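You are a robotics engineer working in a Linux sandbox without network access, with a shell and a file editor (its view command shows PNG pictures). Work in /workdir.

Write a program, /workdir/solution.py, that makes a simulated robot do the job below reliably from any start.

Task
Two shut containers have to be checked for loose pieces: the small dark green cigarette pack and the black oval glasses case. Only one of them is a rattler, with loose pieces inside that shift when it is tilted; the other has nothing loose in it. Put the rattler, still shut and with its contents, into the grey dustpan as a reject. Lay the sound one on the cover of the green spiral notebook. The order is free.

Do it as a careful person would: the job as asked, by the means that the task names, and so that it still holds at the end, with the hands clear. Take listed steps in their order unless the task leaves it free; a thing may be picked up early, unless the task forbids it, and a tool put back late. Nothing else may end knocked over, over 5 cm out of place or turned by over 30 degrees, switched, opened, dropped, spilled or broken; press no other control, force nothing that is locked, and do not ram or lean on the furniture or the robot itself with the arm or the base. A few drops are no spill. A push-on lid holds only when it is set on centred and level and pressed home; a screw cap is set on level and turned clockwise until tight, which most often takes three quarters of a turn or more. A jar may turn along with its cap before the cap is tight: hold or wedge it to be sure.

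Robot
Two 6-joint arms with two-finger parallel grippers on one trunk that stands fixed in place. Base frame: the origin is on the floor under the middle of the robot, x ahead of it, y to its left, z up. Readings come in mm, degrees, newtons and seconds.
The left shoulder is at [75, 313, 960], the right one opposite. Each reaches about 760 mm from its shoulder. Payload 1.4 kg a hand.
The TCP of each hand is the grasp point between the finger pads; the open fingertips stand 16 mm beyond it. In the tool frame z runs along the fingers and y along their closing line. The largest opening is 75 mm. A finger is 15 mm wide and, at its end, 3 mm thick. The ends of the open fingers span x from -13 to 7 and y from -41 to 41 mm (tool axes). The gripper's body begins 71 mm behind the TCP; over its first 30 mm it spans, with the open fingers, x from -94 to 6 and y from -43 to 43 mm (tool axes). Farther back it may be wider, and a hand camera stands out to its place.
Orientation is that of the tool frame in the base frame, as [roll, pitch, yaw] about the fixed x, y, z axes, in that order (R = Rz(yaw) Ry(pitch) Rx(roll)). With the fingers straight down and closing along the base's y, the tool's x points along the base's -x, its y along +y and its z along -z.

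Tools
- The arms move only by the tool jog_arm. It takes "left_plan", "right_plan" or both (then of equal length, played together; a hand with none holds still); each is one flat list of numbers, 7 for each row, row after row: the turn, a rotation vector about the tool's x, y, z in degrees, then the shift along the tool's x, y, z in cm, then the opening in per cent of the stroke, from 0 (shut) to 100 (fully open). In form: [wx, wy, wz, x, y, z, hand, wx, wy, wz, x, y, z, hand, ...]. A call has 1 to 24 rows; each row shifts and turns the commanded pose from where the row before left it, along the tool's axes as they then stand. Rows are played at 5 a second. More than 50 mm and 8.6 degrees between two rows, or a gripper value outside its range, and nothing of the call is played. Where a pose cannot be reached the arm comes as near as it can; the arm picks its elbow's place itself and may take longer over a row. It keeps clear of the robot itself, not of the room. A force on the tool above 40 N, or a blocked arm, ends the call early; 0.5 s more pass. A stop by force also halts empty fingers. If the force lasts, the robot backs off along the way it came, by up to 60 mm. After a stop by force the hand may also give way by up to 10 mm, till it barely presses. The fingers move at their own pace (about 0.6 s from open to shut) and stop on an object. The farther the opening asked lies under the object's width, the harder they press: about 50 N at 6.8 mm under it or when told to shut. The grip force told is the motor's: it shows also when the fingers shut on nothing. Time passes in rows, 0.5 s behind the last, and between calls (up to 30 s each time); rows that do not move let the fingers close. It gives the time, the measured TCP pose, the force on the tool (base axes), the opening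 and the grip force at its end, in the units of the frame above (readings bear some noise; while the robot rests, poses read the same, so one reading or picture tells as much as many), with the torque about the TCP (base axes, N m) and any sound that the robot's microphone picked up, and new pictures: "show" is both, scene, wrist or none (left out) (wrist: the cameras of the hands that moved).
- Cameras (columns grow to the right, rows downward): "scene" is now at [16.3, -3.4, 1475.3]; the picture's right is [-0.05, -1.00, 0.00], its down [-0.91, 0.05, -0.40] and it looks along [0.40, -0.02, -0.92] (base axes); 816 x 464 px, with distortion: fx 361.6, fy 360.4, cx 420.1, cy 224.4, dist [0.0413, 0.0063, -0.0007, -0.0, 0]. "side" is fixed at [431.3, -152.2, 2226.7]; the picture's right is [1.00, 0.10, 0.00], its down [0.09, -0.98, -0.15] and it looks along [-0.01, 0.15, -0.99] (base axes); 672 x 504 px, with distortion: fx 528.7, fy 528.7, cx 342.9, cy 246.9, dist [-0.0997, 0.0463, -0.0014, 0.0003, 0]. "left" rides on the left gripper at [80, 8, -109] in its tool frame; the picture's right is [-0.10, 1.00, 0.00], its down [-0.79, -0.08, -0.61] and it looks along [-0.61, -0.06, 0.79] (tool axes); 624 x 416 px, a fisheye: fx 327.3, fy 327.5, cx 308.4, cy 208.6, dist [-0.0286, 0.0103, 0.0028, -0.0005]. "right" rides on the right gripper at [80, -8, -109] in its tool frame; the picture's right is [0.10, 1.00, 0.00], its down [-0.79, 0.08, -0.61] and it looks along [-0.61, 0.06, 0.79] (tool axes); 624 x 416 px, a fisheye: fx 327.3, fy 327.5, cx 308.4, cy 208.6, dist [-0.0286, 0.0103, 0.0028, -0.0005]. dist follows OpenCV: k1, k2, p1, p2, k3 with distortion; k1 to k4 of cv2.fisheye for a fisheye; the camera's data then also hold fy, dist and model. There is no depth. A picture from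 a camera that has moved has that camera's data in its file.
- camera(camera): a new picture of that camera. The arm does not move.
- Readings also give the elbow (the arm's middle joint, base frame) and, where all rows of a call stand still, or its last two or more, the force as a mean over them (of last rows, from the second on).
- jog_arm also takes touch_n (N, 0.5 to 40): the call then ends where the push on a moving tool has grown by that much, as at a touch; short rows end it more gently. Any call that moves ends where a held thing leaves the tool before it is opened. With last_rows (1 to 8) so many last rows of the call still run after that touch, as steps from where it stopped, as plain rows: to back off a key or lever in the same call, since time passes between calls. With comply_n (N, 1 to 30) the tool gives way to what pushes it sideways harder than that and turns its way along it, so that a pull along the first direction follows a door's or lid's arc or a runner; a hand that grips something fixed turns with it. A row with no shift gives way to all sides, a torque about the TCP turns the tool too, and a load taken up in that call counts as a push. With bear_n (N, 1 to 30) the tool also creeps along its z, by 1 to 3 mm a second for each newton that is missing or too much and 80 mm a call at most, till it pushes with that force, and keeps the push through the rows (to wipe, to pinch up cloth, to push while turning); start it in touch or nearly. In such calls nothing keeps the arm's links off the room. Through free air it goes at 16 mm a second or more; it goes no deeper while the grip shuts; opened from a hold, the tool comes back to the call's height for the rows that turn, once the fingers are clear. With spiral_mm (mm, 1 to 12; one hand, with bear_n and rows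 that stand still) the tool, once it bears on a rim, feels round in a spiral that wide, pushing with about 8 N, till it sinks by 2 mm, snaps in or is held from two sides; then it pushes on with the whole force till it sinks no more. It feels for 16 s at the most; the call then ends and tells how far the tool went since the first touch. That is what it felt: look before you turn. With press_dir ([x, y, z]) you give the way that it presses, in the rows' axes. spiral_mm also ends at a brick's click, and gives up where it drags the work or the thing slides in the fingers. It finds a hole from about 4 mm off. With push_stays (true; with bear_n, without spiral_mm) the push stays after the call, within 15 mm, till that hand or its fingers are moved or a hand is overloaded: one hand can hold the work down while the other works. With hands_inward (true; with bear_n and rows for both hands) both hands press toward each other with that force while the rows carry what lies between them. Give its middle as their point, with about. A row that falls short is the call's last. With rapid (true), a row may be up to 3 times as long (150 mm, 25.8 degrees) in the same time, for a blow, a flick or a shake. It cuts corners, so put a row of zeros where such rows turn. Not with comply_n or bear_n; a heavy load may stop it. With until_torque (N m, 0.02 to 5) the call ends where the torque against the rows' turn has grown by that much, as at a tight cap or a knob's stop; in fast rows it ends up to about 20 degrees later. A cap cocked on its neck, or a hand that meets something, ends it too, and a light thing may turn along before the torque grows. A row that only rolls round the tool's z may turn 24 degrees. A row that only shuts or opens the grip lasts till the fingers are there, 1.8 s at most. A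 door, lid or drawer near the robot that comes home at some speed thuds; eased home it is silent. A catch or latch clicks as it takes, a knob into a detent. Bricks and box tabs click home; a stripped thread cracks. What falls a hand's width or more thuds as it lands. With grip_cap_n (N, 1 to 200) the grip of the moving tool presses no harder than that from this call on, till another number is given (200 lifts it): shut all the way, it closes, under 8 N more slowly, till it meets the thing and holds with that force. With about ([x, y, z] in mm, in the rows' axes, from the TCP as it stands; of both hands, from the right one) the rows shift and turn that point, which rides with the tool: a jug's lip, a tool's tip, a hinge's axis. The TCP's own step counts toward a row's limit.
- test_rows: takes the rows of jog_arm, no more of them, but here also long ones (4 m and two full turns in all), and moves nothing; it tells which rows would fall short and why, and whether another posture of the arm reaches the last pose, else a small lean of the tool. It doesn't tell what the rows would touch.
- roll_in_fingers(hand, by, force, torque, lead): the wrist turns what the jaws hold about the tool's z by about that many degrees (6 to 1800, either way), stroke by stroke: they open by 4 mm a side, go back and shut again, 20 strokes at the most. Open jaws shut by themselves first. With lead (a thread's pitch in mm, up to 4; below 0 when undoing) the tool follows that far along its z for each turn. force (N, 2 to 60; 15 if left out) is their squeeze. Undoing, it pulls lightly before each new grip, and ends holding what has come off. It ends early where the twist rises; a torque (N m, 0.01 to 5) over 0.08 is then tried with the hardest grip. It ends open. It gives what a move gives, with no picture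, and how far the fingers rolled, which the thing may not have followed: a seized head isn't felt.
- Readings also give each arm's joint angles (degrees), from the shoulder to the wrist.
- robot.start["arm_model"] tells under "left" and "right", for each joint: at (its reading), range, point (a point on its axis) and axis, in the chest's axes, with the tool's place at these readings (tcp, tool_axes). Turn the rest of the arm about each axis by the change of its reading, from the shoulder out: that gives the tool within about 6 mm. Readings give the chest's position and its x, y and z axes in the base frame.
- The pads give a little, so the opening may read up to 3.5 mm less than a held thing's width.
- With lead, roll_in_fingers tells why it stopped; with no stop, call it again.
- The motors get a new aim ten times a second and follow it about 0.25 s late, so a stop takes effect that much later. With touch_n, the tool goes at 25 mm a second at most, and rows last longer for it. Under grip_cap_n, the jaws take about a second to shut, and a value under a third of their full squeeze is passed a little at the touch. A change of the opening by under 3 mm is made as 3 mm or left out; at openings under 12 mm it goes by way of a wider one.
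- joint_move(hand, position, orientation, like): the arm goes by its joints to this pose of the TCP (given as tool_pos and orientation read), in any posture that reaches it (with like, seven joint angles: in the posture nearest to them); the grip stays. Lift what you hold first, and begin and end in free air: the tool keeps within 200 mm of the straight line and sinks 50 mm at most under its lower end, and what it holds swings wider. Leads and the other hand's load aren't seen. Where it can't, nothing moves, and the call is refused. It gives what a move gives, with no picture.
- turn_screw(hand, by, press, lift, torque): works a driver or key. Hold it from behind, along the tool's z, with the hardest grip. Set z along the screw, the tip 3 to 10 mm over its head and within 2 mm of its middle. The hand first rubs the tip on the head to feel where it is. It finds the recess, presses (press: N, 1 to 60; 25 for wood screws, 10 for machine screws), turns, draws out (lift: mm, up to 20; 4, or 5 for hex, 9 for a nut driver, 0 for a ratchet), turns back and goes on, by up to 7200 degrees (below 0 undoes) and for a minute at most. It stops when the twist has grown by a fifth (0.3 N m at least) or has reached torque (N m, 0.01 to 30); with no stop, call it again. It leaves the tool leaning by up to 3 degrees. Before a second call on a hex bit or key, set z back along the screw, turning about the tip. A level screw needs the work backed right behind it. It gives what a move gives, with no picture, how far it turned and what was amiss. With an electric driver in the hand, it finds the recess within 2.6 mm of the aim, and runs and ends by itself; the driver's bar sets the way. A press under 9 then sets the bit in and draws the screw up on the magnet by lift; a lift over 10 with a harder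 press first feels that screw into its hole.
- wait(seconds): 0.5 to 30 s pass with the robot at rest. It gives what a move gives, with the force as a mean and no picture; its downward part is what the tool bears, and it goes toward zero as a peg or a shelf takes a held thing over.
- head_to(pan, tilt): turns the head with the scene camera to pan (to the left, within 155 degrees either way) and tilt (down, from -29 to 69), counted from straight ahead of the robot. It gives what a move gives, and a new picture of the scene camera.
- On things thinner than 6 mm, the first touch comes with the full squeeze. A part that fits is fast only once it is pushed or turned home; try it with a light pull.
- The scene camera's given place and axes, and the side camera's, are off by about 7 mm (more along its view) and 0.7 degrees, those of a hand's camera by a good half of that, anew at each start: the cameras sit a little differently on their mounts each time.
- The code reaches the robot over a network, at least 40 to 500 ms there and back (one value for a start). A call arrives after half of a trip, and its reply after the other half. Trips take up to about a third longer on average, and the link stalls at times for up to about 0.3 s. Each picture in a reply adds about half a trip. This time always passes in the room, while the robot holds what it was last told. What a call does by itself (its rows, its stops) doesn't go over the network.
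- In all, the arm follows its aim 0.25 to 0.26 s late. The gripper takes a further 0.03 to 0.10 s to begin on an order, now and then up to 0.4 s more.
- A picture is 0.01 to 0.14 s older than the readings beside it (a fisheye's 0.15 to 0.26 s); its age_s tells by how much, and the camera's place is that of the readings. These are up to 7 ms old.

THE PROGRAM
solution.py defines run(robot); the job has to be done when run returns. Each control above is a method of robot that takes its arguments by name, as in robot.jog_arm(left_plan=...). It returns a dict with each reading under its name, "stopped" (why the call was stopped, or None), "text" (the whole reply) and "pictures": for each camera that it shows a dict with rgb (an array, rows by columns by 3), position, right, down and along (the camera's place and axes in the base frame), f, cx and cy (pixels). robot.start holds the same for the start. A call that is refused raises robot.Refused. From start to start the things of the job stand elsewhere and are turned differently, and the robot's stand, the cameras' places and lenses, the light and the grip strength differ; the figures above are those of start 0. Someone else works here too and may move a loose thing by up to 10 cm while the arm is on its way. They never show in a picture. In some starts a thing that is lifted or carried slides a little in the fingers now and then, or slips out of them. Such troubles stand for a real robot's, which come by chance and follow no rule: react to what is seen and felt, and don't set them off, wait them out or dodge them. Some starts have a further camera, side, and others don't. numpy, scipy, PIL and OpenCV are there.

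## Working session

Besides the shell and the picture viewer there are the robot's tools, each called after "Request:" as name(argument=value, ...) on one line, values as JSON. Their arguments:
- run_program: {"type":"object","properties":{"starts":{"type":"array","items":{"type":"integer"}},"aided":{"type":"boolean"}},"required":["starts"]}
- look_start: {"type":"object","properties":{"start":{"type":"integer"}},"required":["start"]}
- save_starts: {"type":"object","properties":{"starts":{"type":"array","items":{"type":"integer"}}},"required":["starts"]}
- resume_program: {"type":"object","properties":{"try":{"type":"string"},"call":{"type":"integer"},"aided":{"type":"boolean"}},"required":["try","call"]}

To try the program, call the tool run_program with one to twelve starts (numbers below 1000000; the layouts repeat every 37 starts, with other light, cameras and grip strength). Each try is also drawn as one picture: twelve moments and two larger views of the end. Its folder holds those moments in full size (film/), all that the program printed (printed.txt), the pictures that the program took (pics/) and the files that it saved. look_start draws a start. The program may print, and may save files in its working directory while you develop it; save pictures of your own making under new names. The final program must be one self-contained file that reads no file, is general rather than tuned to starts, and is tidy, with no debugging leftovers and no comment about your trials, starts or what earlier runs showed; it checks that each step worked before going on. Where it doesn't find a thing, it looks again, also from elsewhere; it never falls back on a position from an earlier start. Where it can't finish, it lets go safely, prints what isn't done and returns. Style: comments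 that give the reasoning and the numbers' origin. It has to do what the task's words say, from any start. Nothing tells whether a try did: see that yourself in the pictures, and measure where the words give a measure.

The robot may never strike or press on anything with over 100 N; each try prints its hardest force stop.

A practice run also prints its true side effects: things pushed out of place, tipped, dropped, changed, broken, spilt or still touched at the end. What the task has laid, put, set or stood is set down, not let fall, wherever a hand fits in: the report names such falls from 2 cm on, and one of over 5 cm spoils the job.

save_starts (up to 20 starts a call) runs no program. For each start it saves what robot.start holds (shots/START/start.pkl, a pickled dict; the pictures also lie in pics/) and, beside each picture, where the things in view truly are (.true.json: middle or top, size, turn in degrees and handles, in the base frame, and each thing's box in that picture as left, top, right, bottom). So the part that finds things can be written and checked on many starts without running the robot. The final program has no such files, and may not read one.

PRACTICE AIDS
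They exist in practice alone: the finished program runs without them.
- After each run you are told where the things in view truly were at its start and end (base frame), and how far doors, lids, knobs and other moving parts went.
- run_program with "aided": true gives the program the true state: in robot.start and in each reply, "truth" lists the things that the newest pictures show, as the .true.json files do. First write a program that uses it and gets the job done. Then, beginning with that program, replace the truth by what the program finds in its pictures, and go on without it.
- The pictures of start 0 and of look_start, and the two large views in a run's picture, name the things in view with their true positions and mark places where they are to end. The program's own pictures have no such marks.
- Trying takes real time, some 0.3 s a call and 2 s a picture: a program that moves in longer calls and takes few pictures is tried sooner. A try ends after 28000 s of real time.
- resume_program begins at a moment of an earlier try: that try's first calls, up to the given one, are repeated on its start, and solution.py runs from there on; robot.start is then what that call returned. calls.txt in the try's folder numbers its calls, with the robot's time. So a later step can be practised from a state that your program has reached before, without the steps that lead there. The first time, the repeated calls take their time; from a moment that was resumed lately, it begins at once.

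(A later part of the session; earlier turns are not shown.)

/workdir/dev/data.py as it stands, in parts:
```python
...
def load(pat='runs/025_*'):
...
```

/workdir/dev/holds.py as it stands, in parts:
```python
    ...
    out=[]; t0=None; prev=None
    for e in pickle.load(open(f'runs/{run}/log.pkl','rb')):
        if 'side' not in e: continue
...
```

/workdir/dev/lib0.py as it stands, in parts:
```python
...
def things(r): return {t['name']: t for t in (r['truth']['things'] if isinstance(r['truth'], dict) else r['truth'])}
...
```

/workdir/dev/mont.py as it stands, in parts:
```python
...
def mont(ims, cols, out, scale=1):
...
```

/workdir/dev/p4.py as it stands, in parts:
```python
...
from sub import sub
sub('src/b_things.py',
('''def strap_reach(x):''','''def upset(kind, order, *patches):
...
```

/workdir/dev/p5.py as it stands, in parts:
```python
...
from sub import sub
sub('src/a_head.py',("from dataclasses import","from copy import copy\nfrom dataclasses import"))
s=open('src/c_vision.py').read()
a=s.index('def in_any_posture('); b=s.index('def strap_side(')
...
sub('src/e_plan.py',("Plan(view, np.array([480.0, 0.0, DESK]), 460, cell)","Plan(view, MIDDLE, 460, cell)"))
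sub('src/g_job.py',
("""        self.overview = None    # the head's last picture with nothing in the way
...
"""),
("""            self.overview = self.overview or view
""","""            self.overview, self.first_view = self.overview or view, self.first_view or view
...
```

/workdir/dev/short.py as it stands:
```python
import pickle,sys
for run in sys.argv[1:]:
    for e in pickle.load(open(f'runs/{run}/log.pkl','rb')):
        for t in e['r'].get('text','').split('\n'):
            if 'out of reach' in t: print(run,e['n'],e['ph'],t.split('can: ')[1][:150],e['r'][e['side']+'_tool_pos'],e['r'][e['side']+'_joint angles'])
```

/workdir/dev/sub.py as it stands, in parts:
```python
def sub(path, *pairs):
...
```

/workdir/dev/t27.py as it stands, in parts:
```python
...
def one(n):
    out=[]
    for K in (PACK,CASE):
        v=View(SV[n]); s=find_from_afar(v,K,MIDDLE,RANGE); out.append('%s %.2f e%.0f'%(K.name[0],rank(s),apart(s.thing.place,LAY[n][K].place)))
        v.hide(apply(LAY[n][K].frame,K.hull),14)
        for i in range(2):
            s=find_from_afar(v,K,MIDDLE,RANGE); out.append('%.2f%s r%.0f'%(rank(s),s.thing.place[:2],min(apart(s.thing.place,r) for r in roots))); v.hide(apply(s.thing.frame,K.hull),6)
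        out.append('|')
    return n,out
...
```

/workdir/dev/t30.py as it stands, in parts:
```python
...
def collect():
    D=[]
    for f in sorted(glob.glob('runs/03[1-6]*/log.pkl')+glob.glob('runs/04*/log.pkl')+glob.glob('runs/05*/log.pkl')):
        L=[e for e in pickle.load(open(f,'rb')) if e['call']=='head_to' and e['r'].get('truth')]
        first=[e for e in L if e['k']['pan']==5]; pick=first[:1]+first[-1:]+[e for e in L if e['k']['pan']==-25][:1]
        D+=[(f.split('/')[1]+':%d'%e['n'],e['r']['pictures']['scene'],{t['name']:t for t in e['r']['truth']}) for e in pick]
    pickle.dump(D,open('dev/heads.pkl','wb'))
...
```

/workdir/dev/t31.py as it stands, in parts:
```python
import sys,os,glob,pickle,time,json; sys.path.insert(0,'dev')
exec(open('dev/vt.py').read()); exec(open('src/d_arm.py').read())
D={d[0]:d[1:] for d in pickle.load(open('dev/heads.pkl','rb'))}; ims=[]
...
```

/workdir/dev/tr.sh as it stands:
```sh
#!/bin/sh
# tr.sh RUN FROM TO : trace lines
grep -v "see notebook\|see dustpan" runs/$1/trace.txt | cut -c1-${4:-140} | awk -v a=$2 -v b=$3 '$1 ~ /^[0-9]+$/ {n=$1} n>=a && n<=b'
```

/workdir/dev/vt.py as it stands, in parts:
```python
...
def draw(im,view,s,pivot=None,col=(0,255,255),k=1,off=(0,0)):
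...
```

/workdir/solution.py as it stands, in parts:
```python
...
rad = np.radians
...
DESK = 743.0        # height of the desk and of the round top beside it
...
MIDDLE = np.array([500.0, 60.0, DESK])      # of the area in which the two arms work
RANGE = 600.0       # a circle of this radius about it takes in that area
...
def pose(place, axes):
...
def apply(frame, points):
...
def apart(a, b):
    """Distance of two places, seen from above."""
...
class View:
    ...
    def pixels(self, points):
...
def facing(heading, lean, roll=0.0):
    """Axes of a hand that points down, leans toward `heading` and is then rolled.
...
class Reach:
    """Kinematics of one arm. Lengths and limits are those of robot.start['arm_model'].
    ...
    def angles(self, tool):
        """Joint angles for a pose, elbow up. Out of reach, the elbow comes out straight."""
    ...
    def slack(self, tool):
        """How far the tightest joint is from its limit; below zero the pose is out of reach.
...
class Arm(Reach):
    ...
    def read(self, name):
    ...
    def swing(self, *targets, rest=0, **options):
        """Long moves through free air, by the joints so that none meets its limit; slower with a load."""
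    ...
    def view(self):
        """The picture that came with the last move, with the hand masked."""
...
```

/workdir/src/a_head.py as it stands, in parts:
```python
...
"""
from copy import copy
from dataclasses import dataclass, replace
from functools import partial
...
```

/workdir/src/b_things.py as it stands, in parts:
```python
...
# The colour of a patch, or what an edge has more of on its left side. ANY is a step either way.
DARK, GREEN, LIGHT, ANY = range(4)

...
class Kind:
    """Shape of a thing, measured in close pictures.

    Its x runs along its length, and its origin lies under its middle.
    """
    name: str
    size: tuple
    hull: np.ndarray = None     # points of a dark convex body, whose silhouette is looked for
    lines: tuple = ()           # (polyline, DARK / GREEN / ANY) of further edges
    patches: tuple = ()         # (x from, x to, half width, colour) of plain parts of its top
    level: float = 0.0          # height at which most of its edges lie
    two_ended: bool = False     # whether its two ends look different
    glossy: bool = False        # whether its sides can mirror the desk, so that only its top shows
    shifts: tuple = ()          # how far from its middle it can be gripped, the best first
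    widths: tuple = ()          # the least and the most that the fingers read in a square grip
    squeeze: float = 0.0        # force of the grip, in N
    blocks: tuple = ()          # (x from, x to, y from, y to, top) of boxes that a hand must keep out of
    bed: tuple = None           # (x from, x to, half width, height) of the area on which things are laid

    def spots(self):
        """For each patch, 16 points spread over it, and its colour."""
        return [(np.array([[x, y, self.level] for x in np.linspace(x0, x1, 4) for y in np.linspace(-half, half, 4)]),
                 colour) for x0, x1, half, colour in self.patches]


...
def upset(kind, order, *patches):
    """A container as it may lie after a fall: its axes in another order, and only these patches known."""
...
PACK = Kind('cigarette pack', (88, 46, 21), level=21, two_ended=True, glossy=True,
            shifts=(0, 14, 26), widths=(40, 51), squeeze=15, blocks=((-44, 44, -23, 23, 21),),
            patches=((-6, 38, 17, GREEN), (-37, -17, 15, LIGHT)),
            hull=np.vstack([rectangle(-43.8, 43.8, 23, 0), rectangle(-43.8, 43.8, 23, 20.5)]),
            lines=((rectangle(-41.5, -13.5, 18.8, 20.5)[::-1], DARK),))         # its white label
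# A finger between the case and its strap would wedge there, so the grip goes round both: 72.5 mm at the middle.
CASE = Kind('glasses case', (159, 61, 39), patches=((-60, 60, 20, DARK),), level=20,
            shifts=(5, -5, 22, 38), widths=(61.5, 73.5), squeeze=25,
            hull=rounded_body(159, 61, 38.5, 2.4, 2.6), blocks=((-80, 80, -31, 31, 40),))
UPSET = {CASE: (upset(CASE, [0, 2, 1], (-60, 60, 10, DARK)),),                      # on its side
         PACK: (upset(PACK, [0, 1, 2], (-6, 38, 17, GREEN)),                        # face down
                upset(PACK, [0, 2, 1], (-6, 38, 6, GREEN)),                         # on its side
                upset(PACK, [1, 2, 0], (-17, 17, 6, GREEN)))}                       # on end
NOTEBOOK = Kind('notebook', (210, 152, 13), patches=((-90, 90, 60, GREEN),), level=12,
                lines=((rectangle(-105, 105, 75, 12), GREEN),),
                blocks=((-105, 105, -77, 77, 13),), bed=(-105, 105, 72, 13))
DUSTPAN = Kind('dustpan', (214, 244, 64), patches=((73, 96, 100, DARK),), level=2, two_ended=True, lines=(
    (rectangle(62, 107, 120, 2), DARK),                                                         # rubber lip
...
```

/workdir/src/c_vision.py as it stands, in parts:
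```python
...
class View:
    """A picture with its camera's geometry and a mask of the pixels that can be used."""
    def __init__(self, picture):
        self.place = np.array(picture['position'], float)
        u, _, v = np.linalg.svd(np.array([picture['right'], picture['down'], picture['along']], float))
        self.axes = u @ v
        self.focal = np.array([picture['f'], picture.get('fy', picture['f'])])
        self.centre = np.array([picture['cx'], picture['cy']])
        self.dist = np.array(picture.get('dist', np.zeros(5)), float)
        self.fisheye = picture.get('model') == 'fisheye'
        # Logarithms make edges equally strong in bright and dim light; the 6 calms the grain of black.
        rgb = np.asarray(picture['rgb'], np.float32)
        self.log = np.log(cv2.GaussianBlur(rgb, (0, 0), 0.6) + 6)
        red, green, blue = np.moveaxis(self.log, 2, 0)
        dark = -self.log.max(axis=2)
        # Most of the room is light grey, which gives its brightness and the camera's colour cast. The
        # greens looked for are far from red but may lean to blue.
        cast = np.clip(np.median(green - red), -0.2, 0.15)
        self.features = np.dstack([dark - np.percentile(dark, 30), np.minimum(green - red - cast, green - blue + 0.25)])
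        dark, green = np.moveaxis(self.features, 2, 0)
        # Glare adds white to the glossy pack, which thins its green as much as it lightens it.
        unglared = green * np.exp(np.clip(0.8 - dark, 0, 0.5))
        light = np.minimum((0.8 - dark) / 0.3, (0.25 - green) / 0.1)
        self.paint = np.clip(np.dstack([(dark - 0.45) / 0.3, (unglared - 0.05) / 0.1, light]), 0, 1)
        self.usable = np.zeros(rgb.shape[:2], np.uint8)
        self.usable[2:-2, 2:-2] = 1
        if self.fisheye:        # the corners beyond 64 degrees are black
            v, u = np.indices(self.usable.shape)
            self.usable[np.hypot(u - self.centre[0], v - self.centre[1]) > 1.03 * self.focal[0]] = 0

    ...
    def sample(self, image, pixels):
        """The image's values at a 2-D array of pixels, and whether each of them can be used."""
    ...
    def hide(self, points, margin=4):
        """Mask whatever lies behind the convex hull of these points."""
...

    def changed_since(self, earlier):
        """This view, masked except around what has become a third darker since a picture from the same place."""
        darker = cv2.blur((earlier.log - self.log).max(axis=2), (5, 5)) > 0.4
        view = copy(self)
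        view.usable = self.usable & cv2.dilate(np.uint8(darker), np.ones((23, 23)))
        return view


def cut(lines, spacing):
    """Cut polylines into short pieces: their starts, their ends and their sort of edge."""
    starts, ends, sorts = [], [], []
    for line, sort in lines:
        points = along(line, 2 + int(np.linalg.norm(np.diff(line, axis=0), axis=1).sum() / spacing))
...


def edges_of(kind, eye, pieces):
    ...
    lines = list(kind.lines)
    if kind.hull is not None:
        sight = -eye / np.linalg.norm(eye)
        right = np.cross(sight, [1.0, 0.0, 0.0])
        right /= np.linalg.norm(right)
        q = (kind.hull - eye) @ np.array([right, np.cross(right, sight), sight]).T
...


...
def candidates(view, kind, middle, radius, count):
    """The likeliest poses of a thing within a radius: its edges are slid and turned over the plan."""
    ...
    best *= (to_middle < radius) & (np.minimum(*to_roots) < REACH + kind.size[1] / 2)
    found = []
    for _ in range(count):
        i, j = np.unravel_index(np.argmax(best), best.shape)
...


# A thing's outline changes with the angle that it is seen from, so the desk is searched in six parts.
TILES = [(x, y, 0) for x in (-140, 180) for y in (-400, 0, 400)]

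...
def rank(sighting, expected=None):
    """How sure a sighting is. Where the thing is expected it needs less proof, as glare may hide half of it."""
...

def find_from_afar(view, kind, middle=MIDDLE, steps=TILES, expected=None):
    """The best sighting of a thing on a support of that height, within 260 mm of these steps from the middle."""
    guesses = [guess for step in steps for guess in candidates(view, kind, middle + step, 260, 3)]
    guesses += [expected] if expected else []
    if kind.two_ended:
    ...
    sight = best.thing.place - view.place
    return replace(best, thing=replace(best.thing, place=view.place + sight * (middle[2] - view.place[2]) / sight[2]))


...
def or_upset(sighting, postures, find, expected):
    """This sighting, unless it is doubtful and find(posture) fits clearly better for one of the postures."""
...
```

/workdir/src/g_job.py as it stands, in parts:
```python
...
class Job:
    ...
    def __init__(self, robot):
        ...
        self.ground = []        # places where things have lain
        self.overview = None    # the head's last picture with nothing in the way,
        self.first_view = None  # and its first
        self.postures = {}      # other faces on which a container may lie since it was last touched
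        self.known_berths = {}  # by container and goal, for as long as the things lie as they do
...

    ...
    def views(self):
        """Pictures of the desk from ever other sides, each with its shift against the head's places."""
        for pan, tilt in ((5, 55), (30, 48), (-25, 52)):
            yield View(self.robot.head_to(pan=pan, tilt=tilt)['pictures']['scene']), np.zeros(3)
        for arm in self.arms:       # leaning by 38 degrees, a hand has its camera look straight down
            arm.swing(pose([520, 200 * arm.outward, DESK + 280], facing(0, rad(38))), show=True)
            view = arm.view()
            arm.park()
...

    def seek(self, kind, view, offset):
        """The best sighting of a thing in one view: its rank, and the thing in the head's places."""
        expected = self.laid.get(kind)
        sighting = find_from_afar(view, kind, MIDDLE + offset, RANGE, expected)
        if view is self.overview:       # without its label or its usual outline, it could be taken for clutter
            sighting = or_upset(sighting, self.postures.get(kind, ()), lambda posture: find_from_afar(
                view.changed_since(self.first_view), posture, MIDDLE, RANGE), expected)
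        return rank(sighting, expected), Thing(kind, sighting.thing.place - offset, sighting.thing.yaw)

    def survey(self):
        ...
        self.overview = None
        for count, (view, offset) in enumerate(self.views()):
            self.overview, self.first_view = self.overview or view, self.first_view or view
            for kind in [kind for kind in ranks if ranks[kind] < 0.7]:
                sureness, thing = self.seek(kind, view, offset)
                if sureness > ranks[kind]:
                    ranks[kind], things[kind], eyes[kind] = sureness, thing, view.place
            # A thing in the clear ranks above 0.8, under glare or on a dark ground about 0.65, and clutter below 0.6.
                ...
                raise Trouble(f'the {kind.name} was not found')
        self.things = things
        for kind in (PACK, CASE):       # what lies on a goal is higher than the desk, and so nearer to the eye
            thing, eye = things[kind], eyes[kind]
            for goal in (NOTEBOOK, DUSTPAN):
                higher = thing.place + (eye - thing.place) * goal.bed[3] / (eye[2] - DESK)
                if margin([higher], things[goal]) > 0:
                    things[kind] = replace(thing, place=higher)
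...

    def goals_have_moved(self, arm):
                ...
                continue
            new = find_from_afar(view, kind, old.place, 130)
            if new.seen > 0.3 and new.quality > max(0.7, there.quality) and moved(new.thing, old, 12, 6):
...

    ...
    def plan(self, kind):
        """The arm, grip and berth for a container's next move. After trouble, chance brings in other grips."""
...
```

View /workdir/dev/m1.png

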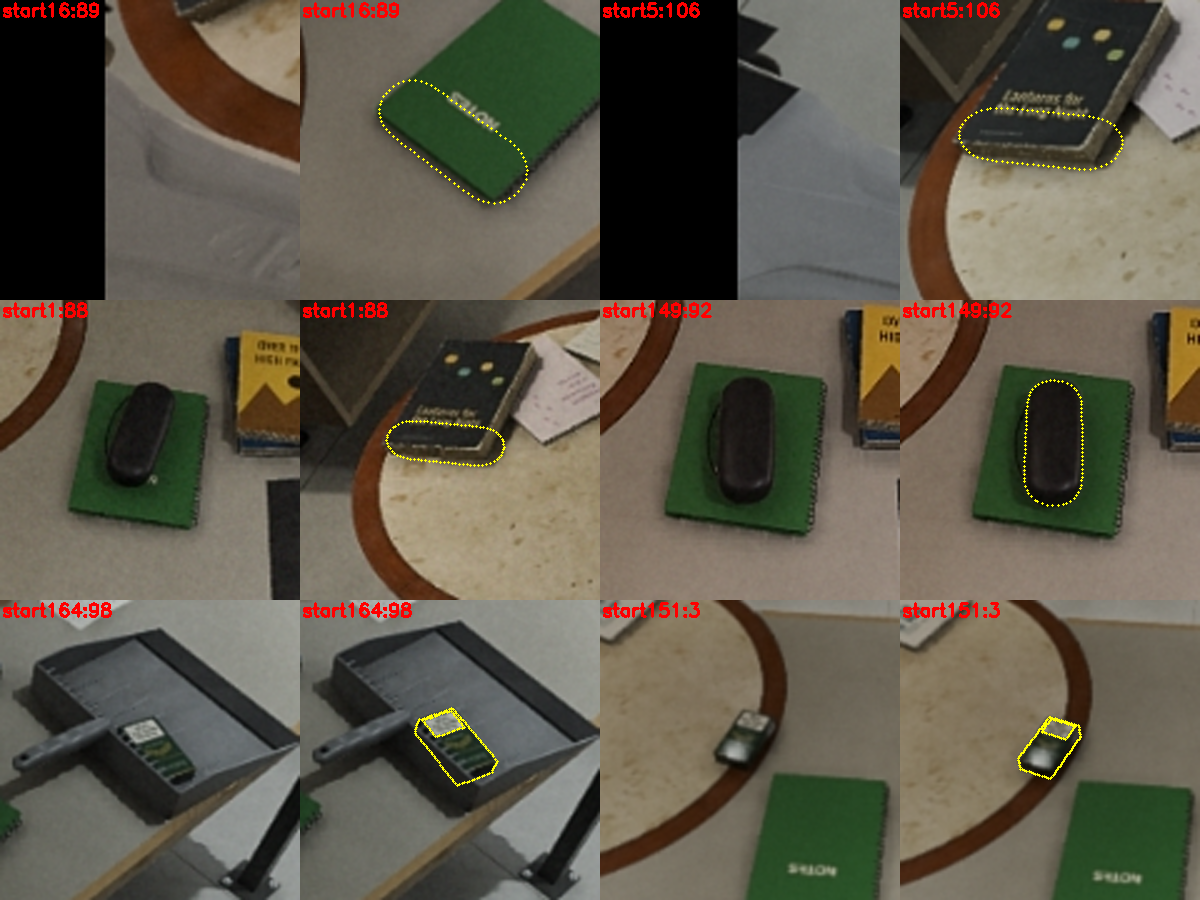

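```bash
cd /workdir; export OMP_NUM_THREADS=1; python - <<'E'
import sys; sys.path.insert(0,'dev')
from sub import sub
sub('src/b_things.py',
("DARK, GREEN, LIGHT, ANY = range(4)","DARK, GREEN, LIGHT, NOT_DARK, ANY = range(5)"),
("# (x from, x to, half width, colour) of plain parts of its top","# (x from, x to, y from, y to, colour) of plain parts of its top, or beside it"),
("""for y in np.linspace(-half, half, 4)]),
                 colour) for x0, x1, half, colour in self.patches]""","""for y in np.linspace(y0, y1, 4)]),
                 colour) for x0, x1, y0, y1, colour in self.patches]"""),
("patches=((-6, 38, 17, GREEN), (-37, -17, 15, LIGHT))","patches=((-6, 38, -17, 17, GREEN), (-37, -17, -15, 15, LIGHT))"),
("""CASE = Kind('glasses case', (159, 61, 39), patches=((-60, 60, 20, DARK),), level=20,
            shifts=(5, -5, 22, 38), widths=(61.5, 73.5), squeeze=25,
""","""CASE = Kind('glasses case', (159, 61, 39), level=20, shifts=(5, -5, 22, 38), widths=(61.5, 73.5), squeeze=25,
            patches=((-60, 60, -20, 20, DARK), (-50, 50, 48, 66, NOT_DARK), (-50, 50, -66, -48, NOT_DARK)),
"""),
("""UPSET = {CASE: (upset(CASE, [0, 2, 1], (-60, 60, 10, DARK)),),                      # on its side
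         PACK: (upset(PACK, [0, 1, 2], (-6, 38, 17, GREEN)),                        # face down
                upset(PACK, [0, 2, 1], (-6, 38, 6, GREEN)),                         # on its side
                upset(PACK, [1, 2, 0], (-17, 17, 6, GREEN)))}                       # on end
NOTEBOOK = Kind('notebook', (210, 152, 13), patches=((-90, 90, 60, GREEN),), level=12,""",
"""UPSET = {CASE: (upset(CASE, [0, 2, 1], (-60, 60, -10, 10, DARK), *CASE.patches[1:]),),      # on its side
         PACK: (upset(PACK, [0, 1, 2], (-6, 38, -17, 17, GREEN)),                           # face down
                upset(PACK, [0, 2, 1], (-6, 38, -6, 6, GREEN)),                             # on its side
                upset(PACK, [1, 2, 0], (-17, 17, -6, 6, GREEN)))}                           # on end
NOTEBOOK = Kind('notebook', (210, 152, 13), patches=((-90, 90, -60, 60, GREEN),), level=12,"""),
("patches=((73, 96, 100, DARK),)","patches=((73, 96, -100, 100, DARK),)"))
sub('src/c_vision.py',
("""        self.paint = np.clip(np.dstack([(dark - 0.45) / 0.3, (unglared - 0.05) / 0.1, light]), 0, 1)
""","""        black = np.minimum((dark - 0.45) / 0.3, (0.35 - np.abs(green)) / 0.1)
        self.paint = np.clip(np.dstack([black, (unglared - 0.05) / 0.1, light, 1 - black]), 0, 1)
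"""),
('''def find_from_afar(view, kind, middle=MIDDLE, steps=TILES, expected=None):
    """The best sighting of a thing on a support of that height, within 260 mm of these steps from the middle."""
    guesses = [guess for step in steps for guess in candidates(view, kind, middle + step, 260, 3)]
''','''def find_from_afar(view, kind, middles=TILES, radius=260, expected=None):
    """The best sighting of a thing around one of these places, on a support of their height."""
    guesses = [guess for middle in middles for guess in candidates(view, kind, middle, radius, 3)]
'''),
("""TILES = [(x, y, 0) for x in (-140, 180) for y in (-400, 0, 400)]""","""TILES = np.array([[x, y, DESK] for x in (360, 680) for y in (-350, 50, 450)])"""),
("""    return replace(best, thing=replace(best.thing, place=view.place + sight * (middle[2] - view.place[2]) / sight[2]))""",
"""    return replace(best, thing=replace(best.thing, place=view.place + sight * (middles[0][2] - view.place[2]) / sight[2]))"""))
sub('src/g_job.py',
("find_from_afar(view, kind, MIDDLE + offset, RANGE, expected)","find_from_afar(view, kind, TILES + offset, expected=expected)"),
("""lambda posture: find_from_afar(
                view.changed_since(self.first_view), posture, MIDDLE, RANGE), expected)""","""
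                                partial(find_from_afar, view.changed_since(self.first_view)), expected)"""),
("find_from_afar(view, kind, old.place, 130)","find_from_afar(view, kind, [old.place], 130)"),
("""        for arm in self.arms:       # leaning by 38 degrees, a hand has its camera look straight down
            arm.swing(pose([520, 200 * arm.outward, DESK + 280], facing(0, rad(38))), show=True)
""","""        for arm in self.arms:       # from here a hand's camera sees the desk from x = 300 to 750 past its fingers
            arm.swing(pose([330, 240 * arm.outward, DESK + 330], facing(0, rad(10))), show=True)
"""))
s=open('src/g_job.py').read().replace("self.postures.get(kind, ()), \n","self.postures.get(kind, ()),\n"); open('src/g_job.py','w').write(s)
E
dev/build.sh; python - <<'E'
import sys; sys.path.insert(0,'/workdir')
from solution import *
for s in ('left','right'):
    a=Reach(s); T=pose([330,240*a.outward,DESK+330],facing(0,rad(10))); print(np.degrees(a.angles(T)).round(),np.degrees(a.slack(T)))
E
python dev/t30.py gnd; sed -i 's/find_from_afar(v,K,MIDDLE,RANGE)/find_from_afar(v,K)/g' dev/t27.py; python dev/t27.py
```

```text
[-12.   5.  77.  88.  -2. -12.] -5.434610701758071
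[12.  5. 77. 88.  2. 12.] -5.434610701758071
glasses case 69 rank pct [53. 62. 90. 98.] t 0.6
   031_start16:89 0.72 e852 y135
   031_start16:66 0.61 e841 y129
   031_start19:65 0.74 e23 y18
   031_start5:106 0.59 e613 y23
   031_start5:59 0.53 e1231 y87
   032_start1:88 0.78 e709 y155
   033_start5:49 0.63 e29 y2
   033_start5:22 0.62 e27 y1
notebook 69 rank pct [ 79.  81.  96. 100.] t 0.4
dustpan 69 rank pct [73. 75. 89. 91.] t 1.1
0 c 0.89 e19 0.50[ 808. -445.] r762 0.30[519. -94.] r503 | g 0.99 e15 0.49[ 841. -434.] r792 0.44[ 531. -220.] r478 |
1 c 0.93 e26 0.49[ 817. -545.] r796 0.32[674. -94.] r648 | g 1.00 e20 0.74[793. 651.] r812 0.50[ 421. -394.] r374 |
3 c 0.69 e12 0.47[ 789. -402.] r736 0.29[641.  55.] r631 | g 0.89 e7 0.62[698. 245.] r641 0.47[612. -64.] r600 |
4 c 0.98 e38 0.50[ 780. -462.] r738 0.33[ 637. -155.] r595 | g 1.00 e27 0.55[ 611. -104.] r585 0.51[634. 350.] r577 |
5 c 0.95 e10 0.51[ 759. -459.] r717 0.36[ 868. -352.] r810 | g 0.98 e11 0.55[735. 720.] r795 0.54[ 795. -450.] r750 |
8 c 0.98 e13 0.59[ 750. -472.] r711 0.46[ 862. -364.] r805 | g 0.99 e8 0.54[ 786. -463.] r744 0.51[745. 686.] r786 |
9 c 0.84 e11 0.52[ 803. -458.] r760 0.32[557.  82.] r543 | g 0.94 e12 0.52[ 834. -448.] r788 0.46[240. 272.] r182 |
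12 c 0.96 e25 0.55[ 733. -417.] r683 0.50[ 843. -310.] r783 | g 0.96 e22 0.50[ 764. -407.] r712 0.43[609. -33.] r610 |
14 c 0.88 e12 0.34[715. 139.] r675 0.33[ 862. -451.] r816 | g 1.00 e7 0.49[743. 518.] r717 0.46[ 684. -108.] r653 |
16 c 0.86 e20 0.31[661. 667.] r704 0.29[ 802. -120.] r763 | g 0.93 e12 0.71[ 508. -188.] r461 0.74[404. -82.] r407 |
18 c 0.99 e10 0.52[ 826. -472.] r785 0.27[ 656. -154.] r613 | g 0.98 e8 0.52[ 841. -447.] r794 0.51[ 637. -104.] r609 |
19 c 0.97 e8 0.50[ 815. -414.] r764 0.30[641.  54.] r631 | g 0.99 e3 0.53[ 846. -405.] r793 0.47[732. 355.] r674 |
21 c 0.96 e20 0.50[ 792. -460.] r749 0.36[764. 685.] r803 | g 1.00 e12 0.65[760. 704.] r809 0.51[ 819. -451.] r774 |
25 c 0.93 e20 0.57[ 773. -529.] r749 0.34[746. 648.] r770 | g 1.00 e13 0.67[740. 671.] r775 0.59[844. 327.] r785 |
34 c 0.85 e35 0.52[ 819. -492.] r783 0.24[585. -33.] r589 | g 0.97 e24 0.52[785. 356.] r727 0.49[ 852. -482.] r813 |
```

```bash
cd /workdir; export OMP_NUM_THREADS=1; python - <<'E'
import sys; sys.path.insert(0,'dev')
from sub import sub
sub('src/b_things.py',
("DARK, GREEN, LIGHT, NOT_DARK, ANY = range(5)","DARK, GREEN, LIGHT, ANY = range(4)"),
("# (x from, x to, y from, y to, colour) of plain parts of its top, or beside it","# (x from, x to, half width, colour) of plain parts of its top"),
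("""for y in np.linspace(y0, y1, 4)]),
                 colour) for x0, x1, y0, y1, colour in self.patches]""","""for y in np.linspace(-half, half, 4)]),
                 colour) for x0, x1, half, colour in self.patches]"""),
("patches=((-6, 38, -17, 17, GREEN), (-37, -17, -15, 15, LIGHT))","patches=((-6, 38, 17, GREEN), (-37, -17, 15, LIGHT))"),
("""CASE = Kind('glasses case', (159, 61, 39), level=20, shifts=(5, -5, 22, 38), widths=(61.5, 73.5), squeeze=25,
            patches=((-60, 60, -20, 20, DARK), (-50, 50, 48, 66, NOT_DARK), (-50, 50, -66, -48, NOT_DARK)),
""","""CASE = Kind('glasses case', (159, 61, 39), patches=((-60, 60, 20, DARK),), level=20,
            shifts=(5, -5, 22, 38), widths=(61.5, 73.5), squeeze=25,
"""),
("""UPSET = {CASE: (upset(CASE, [0, 2, 1], (-60, 60, -10, 10, DARK), *CASE.patches[1:]),),      # on its side
         PACK: (upset(PACK, [0, 1, 2], (-6, 38, -17, 17, GREEN)),                           # face down
                upset(PACK, [0, 2, 1], (-6, 38, -6, 6, GREEN)),                             # on its side
                upset(PACK, [1, 2, 0], (-17, 17, -6, 6, GREEN)))}                           # on end
NOTEBOOK = Kind('notebook', (210, 152, 13), patches=((-90, 90, -60, 60, GREEN),), level=12,""",
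"""UPSET = {CASE: (upset(CASE, [0, 2, 1], (-60, 60, 10, DARK)),),                      # on its side
         PACK: (upset(PACK, [0, 1, 2], (-6, 38, 17, GREEN)),                        # face down
                upset(PACK, [0, 2, 1], (-6, 38, 6, GREEN)),                         # on its side
                upset(PACK, [1, 2, 0], (-17, 17, 6, GREEN)))}                       # on end
NOTEBOOK = Kind('notebook', (210, 152, 13), patches=((-90, 90, 60, GREEN),), level=12,"""),
("patches=((73, 96, -100, 100, DARK),)","patches=((73, 96, 100, DARK),)"))
sub('src/c_vision.py',
("light, 1 - black])","light])"),
('''        """This view, masked except around what has become a third darker since a picture from the same place."""
        darker = cv2.blur((earlier.log - self.log).max(axis=2), (5, 5)) > 0.4
        view = copy(self)
        view.usable = self.usable & cv2.dilate(np.uint8(darker), np.ones((23, 23)))
''','''        """This view, masked except around what has changed by a quarter since an earlier one, or was hidden there."""
        changed = np.abs(cv2.blur(earlier.log - self.log, (5, 5))).max(axis=2) > 0.25
        view = copy(self)
        view.usable = self.usable & cv2.dilate(np.uint8(changed | (earlier.usable == 0)), np.ones((23, 23)))
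'''))
s=open('src/g_job.py').read()
a=s.index("        expected = self.laid.get(kind)"); b=s.index("        return rank(sighting, expected), Thing")
s=s[:a]+'''        expected, postures = self.laid.get(kind), ()
        if kind in UPSET and view is self.overview and self.clutter:
            view, postures = view.changed_since(self.clutter), self.postures.get(kind, ())
        find = partial(find_from_afar, view, middles=TILES + offset)
        sighting = or_upset(find(kind, expected=expected), postures, find, expected)
'''+s[b:]
open('src/g_job.py','w').write(s)
sub('src/g_job.py',
("""        self.overview = None    # the head's last picture with nothing in the way,
        self.first_view = None  # and its first
""","""        self.overview = None    # the head's last picture with nothing in the way
        self.clutter = None     # its first, with the containers hidden: what still looks like that is neither of them
"""),
("self.overview, self.first_view = self.overview or view, self.first_view or view","self.overview = self.overview or view"),
("""        self.things = things
""","""        self.things = things
        if not self.clutter:
            self.clutter = self.overview
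            for kind in (PACK, CASE):
                self.clutter.hide(apply(things[kind].frame, kind.hull))
"""),
("[330, 240 * arm.outward, DESK + 330], facing(0, rad(10))","[330, 240 * arm.outward, DESK + 280], facing(0, rad(12))"))
E
dev/build.sh; python - <<'E'
import sys; sys.path.insert(0,'/workdir')
from solution import *
for s in ('left',):
    a=Reach(s); T=pose([330,240*a.outward,DESK+280],facing(0,rad(12))); print(np.degrees(a.angles(T)).round(),np.degrees(a.slack(T)))
E
cat > dev/t32.py <<'E'
# later surveys with the clutter mask
import sys,os,glob,pickle,time,json; sys.path.insert(0,'dev')
exec(open('dev/vt.py').read()); exec(open('src/d_arm.py').read())
from multiprocessing import Pool
cv2.setNumThreads(1); np.set_printoptions(precision=0,suppress=True)
def one(f):
    L=[e for e in pickle.load(open(f,'rb')) if e['call']=='head_to' and e['k']['pan']==5 and e['r'].get('truth')]; out=[]
    if len(L)<2: return out
    v0=View(L[0]['r']['pictures']['scene'])
    for k,t in [(k,find_from_afar(v0,k).thing) for k in (PACK,CASE)]: v0.hide(apply(t.frame,k.hull))
    for e in L[1:][-4:]:
        v=View(e['r']['pictures']['scene']).changed_since(v0); T={t['name']:t for t in e['r']['truth']}
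        for k in (PACK,CASE):
            if k.name in T and T[k.name]['centre'][2]<800:
                s=find_from_afar(v,k); out.append((f.split('/')[1]+':%d'%e['n'],k.name,rank(s),apart(s.thing.place,T[k.name]['centre']),T[k.name]['tilt'],v.usable.mean()))
    return out
with Pool(2) as p: R=sum(p.map(one,sorted(glob.glob('runs/03[2-8]*/log.pkl')+glob.glob('runs/04*/log.pkl'))),[])
print('usable',np.percentile([x[5] for x in R],[0,50,100])*100)
for k in (PACK,CASE):
    r=[x for x in R if x[1]==k.name]; print(k.name,len(r),'rank pct',np.round(np.percentile([x[2] for x in r],[0,5,25,50])*100))
    for x in r:
        if x[2]<.7 or x[3]>45: print('   %s %.2f e%.0f t%.0f'%(x[0],*x[2:5]))
E
python dev/t32.py
```

```text
[-12.   0.  94.  74.  -3. -12.] 8.623300703850498
usable [10. 14. 38.]
cigarette pack 115 rank pct [38. 71. 80. 90.]
   037_start12:30 0.38 e480 t90
   040_start151:63 0.68 e14 t0
   040_start151:85 0.70 e728 t0
   040_start154:51 0.67 e8 t0
   040_start164:98 0.64 e13 t0
glasses case 115 rank pct [64. 74. 89. 97.]
   033_start5:32 0.65 e29 t83
   033_start5:39 0.64 e29 t83
   033_start5:44 0.65 e29 t83
   033_start5:49 0.66 e496 t83
   035_start4:27 0.65 e31 t1
```

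```bash
cd /workdir; export OMP_NUM_THREADS=1; cat > dev/t33.py <<'E'
import sys,os,glob,pickle,time,json; sys.path.insert(0,'dev')
exec(open('dev/vt.py').read()); exec(open('src/d_arm.py').read()); ims=[]
for a in sys.argv[1:]:
    run,n=a.split(':'); L=[e for e in pickle.load(open(f'runs/{run}/log.pkl','rb')) if e['call']=='head_to' and e['k']['pan']==5]
    v0=View(L[0]['r']['pictures']['scene'])
    for k,t in [(k,find_from_afar(v0,k).thing) for k in (PACK,CASE)]: v0.hide(apply(t.frame,k.hull))
    e=[e for e in L if e['n']==int(n)][0]; p=e['r']['pictures']['scene']; v=View(p).changed_since(v0)
    im=np.uint8(p['rgb'][:,:,::-1]*(.5+.5*v.usable[...,None])).copy()
    for k in (PACK,CASE): s=find_from_afar(v,k); draw(im,v,s); print(k.name,s.thing.place,s.quality,s.seen,[t['centre'] for t in e['r']['truth'] if t['name']==k.name])
    ims.append(im)
mont(ims,2,'dev/m1.png')
E
python dev/t33.py 040_start151:85 035_start4:27; dev/tr.sh 040_start151 84 86
```

```text
cigarette pack [ 833.56665542 -419.89659281  743.        ] 0.6991869918699187 0.6212121212121212 [[595.0, 268.0, 753.0]]
glasses case [597.66023248 156.01957213 743.        ] 0.9145299145299145 1.0 [[576.0, 145.0, 776.0]]
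cigarette pack [357.26173214  -4.31837332 743.        ] 0.7171717171717171 1.0 [[344.0, -12.0, 753.0]]
glasses case [450.04174665 213.08176914 743.        ] 0.6521739130434783 1.0 [[423.0, 198.0, 763.0]]
84 l t179.1 n14 at[148 574 1003] err[1 6 -1] e86 F[1 3 0] w75.0 g0 T[576 145 776] t0  
   see pack [601 281 743] 150  q0.70 s1.00 [0.0 0.0] TRUE [595 268 753] 60.0 t0
   see case [598 156 743] 174  q0.91 s1.00 [0.0 0.0] TRUE [576 145 776] 173.0 t0
   see pack [599 283 743] 150  q0.70 s1.00 [0.0 0.0] TRUE [595 268 753] 60.0 t0
   see pack [601 276 743] 150  q0.67 s1.00 [0.0 0.0] TRUE [595 268 753] 60.0 t0
   plan left lean 20 shift 0 pack [388 129 730] 75
== pick_up pack [594 290 730] 150
```

View /workdir/dev/m1.png

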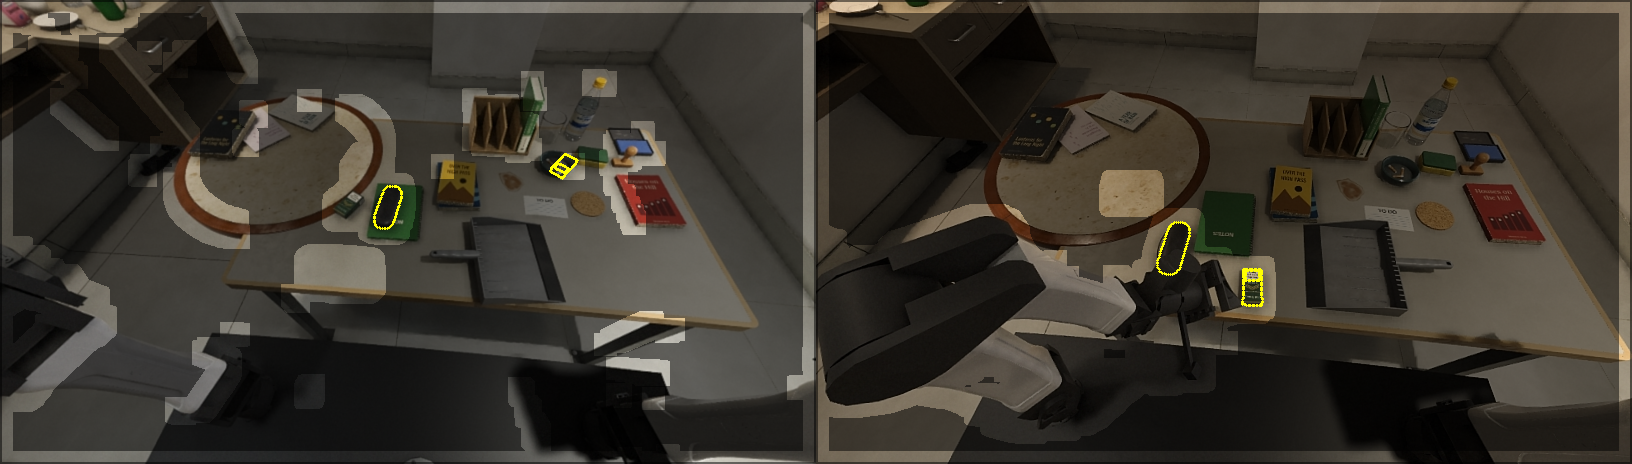

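```bash
cd /workdir; export OMP_NUM_THREADS=1; python - <<'E'
import sys,pickle,glob; sys.path.insert(0,'/workdir')
from solution import *
for f in sorted(glob.glob('runs/040*/log.pkl')):
    L=[e for e in pickle.load(open(f,'rb')) if e['call']=='head_to' and e['k']['pan']==5]
    V=[View(e['r']['pictures']['scene']) for e in L]
    print(f[5:18],' '.join('%.1f/%.1f'%(np.linalg.norm(v.pixels([600,0,743])-V[0].pixels([600,0,743])),np.hypot(*cv2.phaseCorrelate(v.log[:250,300:,1].copy(),V[0].log[:250,300:,1].copy())[0])) for v in V[1:]))
E
```

```text
040_start148/ 0.0/0.0 0.0/0.0 0.0/0.0 0.0/0.0
040_start149/ 0.0/0.0 0.0/0.0 0.0/0.0 0.0/0.0 0.0/0.1
040_start150/ 0.7/0.8 0.6/0.7 0.5/0.5 0.2/0.3 1.0/1.3 1.1/1.3 1.0/1.1 1.0/1.1 1.0/1.1 0.5/0.6
040_start151/ 0.4/0.7 0.4/0.4 0.4/0.5 0.4/0.5 0.4/0.5 0.6/1.0 0.6/0.6 0.6/0.6
040_start152/ 0.0/0.0 0.0/0.1 0.0/0.0 0.0/0.0
040_start154/ 0.1/0.1 0.1/0.1 0.1/0.1
040_start155/ 0.0/0.0 0.0/0.1 0.0/0.0 0.0/0.1 0.0/0.1
040_start156/ 0.0/0.0 0.0/0.0 0.0/0.0 0.0/0.0
040_start157/ 0.1/0.1 0.1/0.0 0.1/0.0 0.1/0.1 0.1/0.2
040_start158/ 0.0/0.0 0.0/0.0 0.0/0.0
040_start159/ 0.0/0.0 0.0/0.0 0.0/0.0 0.0/0.0
040_start164/ 0.0/0.0 0.0/0.0 0.0/0.0 0.0/0.1
```

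```bash
cd /workdir; export OMP_NUM_THREADS=1; python - <<'E'
import sys; sys.path.insert(0,'dev')
from sub import sub
s=open('src/c_vision.py').read()
a=s.index("    def changed_since"); b=s.index("def cut(")
s=s[:a]+'''    def rule_out(self, earlier):
        """Note as clutter all that looks as it did in an earlier view; the head repeats a pose within 2 pixels."""
        near = np.ones((5, 5))
        change = np.maximum(cv2.erode(earlier.log, near) - self.log, self.log - cv2.dilate(earlier.log, near))
        changed = (cv2.blur(change.max(axis=2), (3, 3)) > 0.2) | (earlier.usable == 0)
        self.novel = np.float32(cv2.dilate(np.uint8(changed), np.ones((21, 21))))


'''+s[b:]
open('src/c_vision.py','w').write(s)
sub('src/c_vision.py',
("""        self.usable = np.zeros(rgb.shape[:2], np.uint8)
""","""        self.novel = np.ones(rgb.shape[:2], np.float32)         # 0 where the middle of a container can't be
        self.usable = np.zeros(rgb.shape[:2], np.uint8)
"""),
("""    found = []
    for _ in range(count):""","""    if kind.hull is not None:
        best *= view.sample(view.novel, plan.pixels[pad:-pad, pad:-pad])[0]
    found = []
    for _ in range(count):"""))
sub('src/a_head.py',("from copy import copy\n",""))
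sub('src/g_job.py',
("""        expected, postures = self.laid.get(kind), ()
        if kind in UPSET and view is self.overview and self.clutter:
            view, postures = view.changed_since(self.clutter), self.postures.get(kind, ())
""","""        # An upset container shows so little of itself that it is looked for only where clutter is ruled out.
        expected, postures = self.laid.get(kind), self.postures.get(kind, ()) if view is self.overview else ()
"""),
("""        self.overview = None
        for count, (view, offset) in enumerate(self.views()):
            self.overview = self.overview or view
""","""        for count, (view, offset) in enumerate(self.views()):
            if count == 0:
                self.overview = view
                if self.clutter:
                    view.rule_out(self.clutter)
"""))
sub('dev/t32.py',("v=View(e['r']['pictures']['scene']).changed_since(v0);","v=View(e['r']['pictures']['scene']); v.rule_out(v0);"),("v.usable.mean()","v.novel.mean()"))
E
dev/build.sh; python dev/t32.py
```

```text
usable [10. 12. 35.]
cigarette pack 115 rank pct [23. 71. 80. 90.]
   037_start12:30 0.23 e588 t90
   040_start151:63 0.68 e14 t0
   040_start151:85 0.70 e14 t0
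   040_start154:51 0.67 e8 t0
   040_start164:98 0.64 e13 t0
glasses case 115 rank pct [64. 74. 89. 97.]
   033_start5:32 0.65 e29 t83
   033_start5:39 0.64 e29 t83
   033_start5:44 0.65 e29 t83
   033_start5:49 0.64 e29 t83
   035_start4:27 0.65 e31 t1
```

```bash
cd /workdir; sed -i "s/,e\['r'\]\[e\['side'\]+'_tool_pos'\],e\['r'\]\[e\['side'\]+'_joint angles'\]/,[(s,e['r'][s+'_tool_pos'],e['r'][s+'_joint angles']) for s in ('left','right') if s+'_plan' in e['k']]/" dev/short.py; python dev/short.py 040_start164; grep -n "plan\|!!" runs/040_start164/trace.txt | cut -c1-120; dev/tr.sh 040_start164 66 98 | cut -c1-130
```

```text
040_start164 67 lower row 1 (row 1: the arm is stretched; short by 3.0 mm and 0.0 degrees) [('right', [752.4, -242.6, 788.6], [5.4, 86.4, 0.0, 18.0, 24.7, 94.8, 7.0])]
8:   plan left lean 28 shift 5 case [563 39 756] 145
54:   plan left lean 28 shift 0 pack [400 135 738] -150
91:   plan right lean 45 shift 26 pack [751 -257 745] 177
114:!! lower right arm: it did not get to where it was sent
135:   plan right lean 45 shift 14 pack [723 -237 756] -153
66 r t132.1 n1 at[740 -244 771] err[12 -2 25] e34 F[-4 -1 4] w46.2 g16 T[773 -250 758] t2  
68 r t134.5 n1 at[742 -244 773] err[-11 -1 -16] e18 F[-7 -0 3] w46.2 g15 T[769 -250 759] t2  
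!! lower right arm: it did not get to where it was sent
== recover
69 r t136.1 n5 at[726 -245 830] err[-10 -1 -39] e27 F[4 0 -1] w46.2 g16 T[757 -251 812] t3  
70 r t139.4 n13 at[366 130 841] err[-15 -4 -12] e92 F[2 5 -0] w46.2 g15 T[397 137 818] t7  
== lower pack [403 145 754] -152
71 r t140.8 n3 at[380 136 809] err[-16 -2 2] e98 F[-2 -3 3] w46.2 g16 T[414 142 790] t1  
72 r t141.8 n1 at[380 134 800] err[-16 -4 3] e98 F[-2 -1 -1] w46.2 g16 T[412 140 781] t1  
73 r t142.6 n1 at[377 133 788] err[-19 -5 -1] e97 F[-3 -5 2] w46.2 g16 T[411 139 768] t2  
74 r t143.4 n1 at[379 134 780] err[-20 -5 0] e97 F[-1 -2 2] w46.2 g16 T[412 140 760] t2  
75 r t144.3 n1 at[381 137 773] err[-20 -3 3] e97 F[1 1 1] w46.2 g16 T[414 143 754] t0  
76 r t145.1 n1 at[383 140 773] err[-18 1 11] e97 F[-3 -4 5] w46.2 g16 T[416 147 754] t1  
77 r t145.9 n1 at[383 142 774] err[-21 -3 3] e96 F[-4 -8 3] w46.2 g16 T[417 147 755] t0  
  -> -0.2
78 r t147.2 n2 at[383 142 773] err[-21 -4 2] e96 F[-2 -5 1] w75.0 g0 T[417 147 753] t0  
79 r t149.0 n6 at[389 142 857] err[-15 -4 -14] e89 F[-0 -1 -4] w75.0 g0 T[417 147 753] t0  
== survey
80 r t153.5 n19 at[153 -573 1022] err[6 -6 19] e80 F[1 -2 0] w75.0 g0 T[417 147 753] t0  
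   see pack [405 142 743] -148  q0.99 s1.00 [0.0 0.0] TRUE [417 147 753] 120.0 t0
   see case [575 33 743] 145  q0.97 s1.00 [0.0 0.0] TRUE [573 34 776] 145.0 t0
   plan right lean 45 shift 14 pack [723 -237 756] -153
== pick_up pack [410 151 754] -148
82 r t165.3 n17 at[307 99 848] err[-16 2 8] e109 F[1 2 2] w75.0 g0 T[417 147 753] t0  
   see pack [409 150 755] -151  q0.91 s1.00 [-1.8 0.4] TRUE [417 147 753] 120.0 t0
83 r t167.3 n5 at[352 116 808] err[-23 -3 1] e104 F[-4 -4 2] w75.0 g0 T[417 147 753] t0  
   see pack [409 151 755] -152  q0.83 s1.00 [-2.3 0.8] TRUE [417 147 753] 120.0 t0
84 r t168.9 n3 at[380 134 790] err[-22 -2 -1] e97 F[-4 -5 1] w75.0 g0 T[417 147 753] t0  
   see pack [408 152 755] -151  q0.61 s1.00 [-2.5 1.0] TRUE [417 147 753] 120.0 t0
85 r t170.7 n4 at[395 146 773] err[-23 -2 -1] e92 F[-4 -4 2] w75.0 g0 T[417 147 753] t0  
86 r t174.0 n3 at[396 146 773] err[-22 -2 -1] e92 F[-1 -3 2] w45.6 g14 T[417 146 754] t0  
87 r t175.4 n4 at[401 144 853] err[-17 -4 -15] e85 F[-1 -1 -2] w45.6 g14 T[422 146 832] t2  
88 r t178.6 n12 at[700 -243 833] err[-10 0 -22] e32 F[-12 0 0] w45.6 g14 T[717 -237 820] t5  
   held [14.1 -0.5 18.3] False TRUE dz 24 t5
   goals moved False
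90 r t180.0 n2 at[705 -243 785] err[-14 1 -34] e45 F[6 0 -1] w45.6 g14 T[722 -234 772] t3  
   goals moved False
== lower pack [722 -238 757] -153
92 r t181.1 n1 at[709 -243 784] err[-14 3 -26] e46 F[2 -1 0] w45.6 g13 T[726 -234 772] t3  
93 r t181.9 n1 at[710 -243 781] err[-14 3 -20] e46 F[-12 0 3] w45.6 g14 T[727 -234 770] t3  
94 r t182.7 n1 at[708 -244 782] err[-16 0 -31] e46 F[-16 0 1] w45.6 g14 T[725 -234 770] t3  
  -> 5.73
95 r t184.4 n2 at[710 -243 785] err[-13 1 -28] e46 F[4 0 -0] w74.7 g0 T[721 -228 757] t0  
96 r t186.3 n6 at[717 -244 895] err[-2 1 -18] e20 F[-8 0 -1] w74.7 g0 T[721 -228 757] t0  
== survey
97 r t189.7 n14 at[156 -570 1024] err[9 -2 21] e80 F[1 1 -0] w74.7 g0 T[721 -228 757] t0  
   see pack [708 -231 743] -151  q0.64 s1.00 [0.0 0.0] TRUE [721 -228 757] 117.0 t0
   see case [575 33 743] 145  q0.98 s1.00 [0.0 0.0] TRUE [573 34 776] 145.0 t0
```

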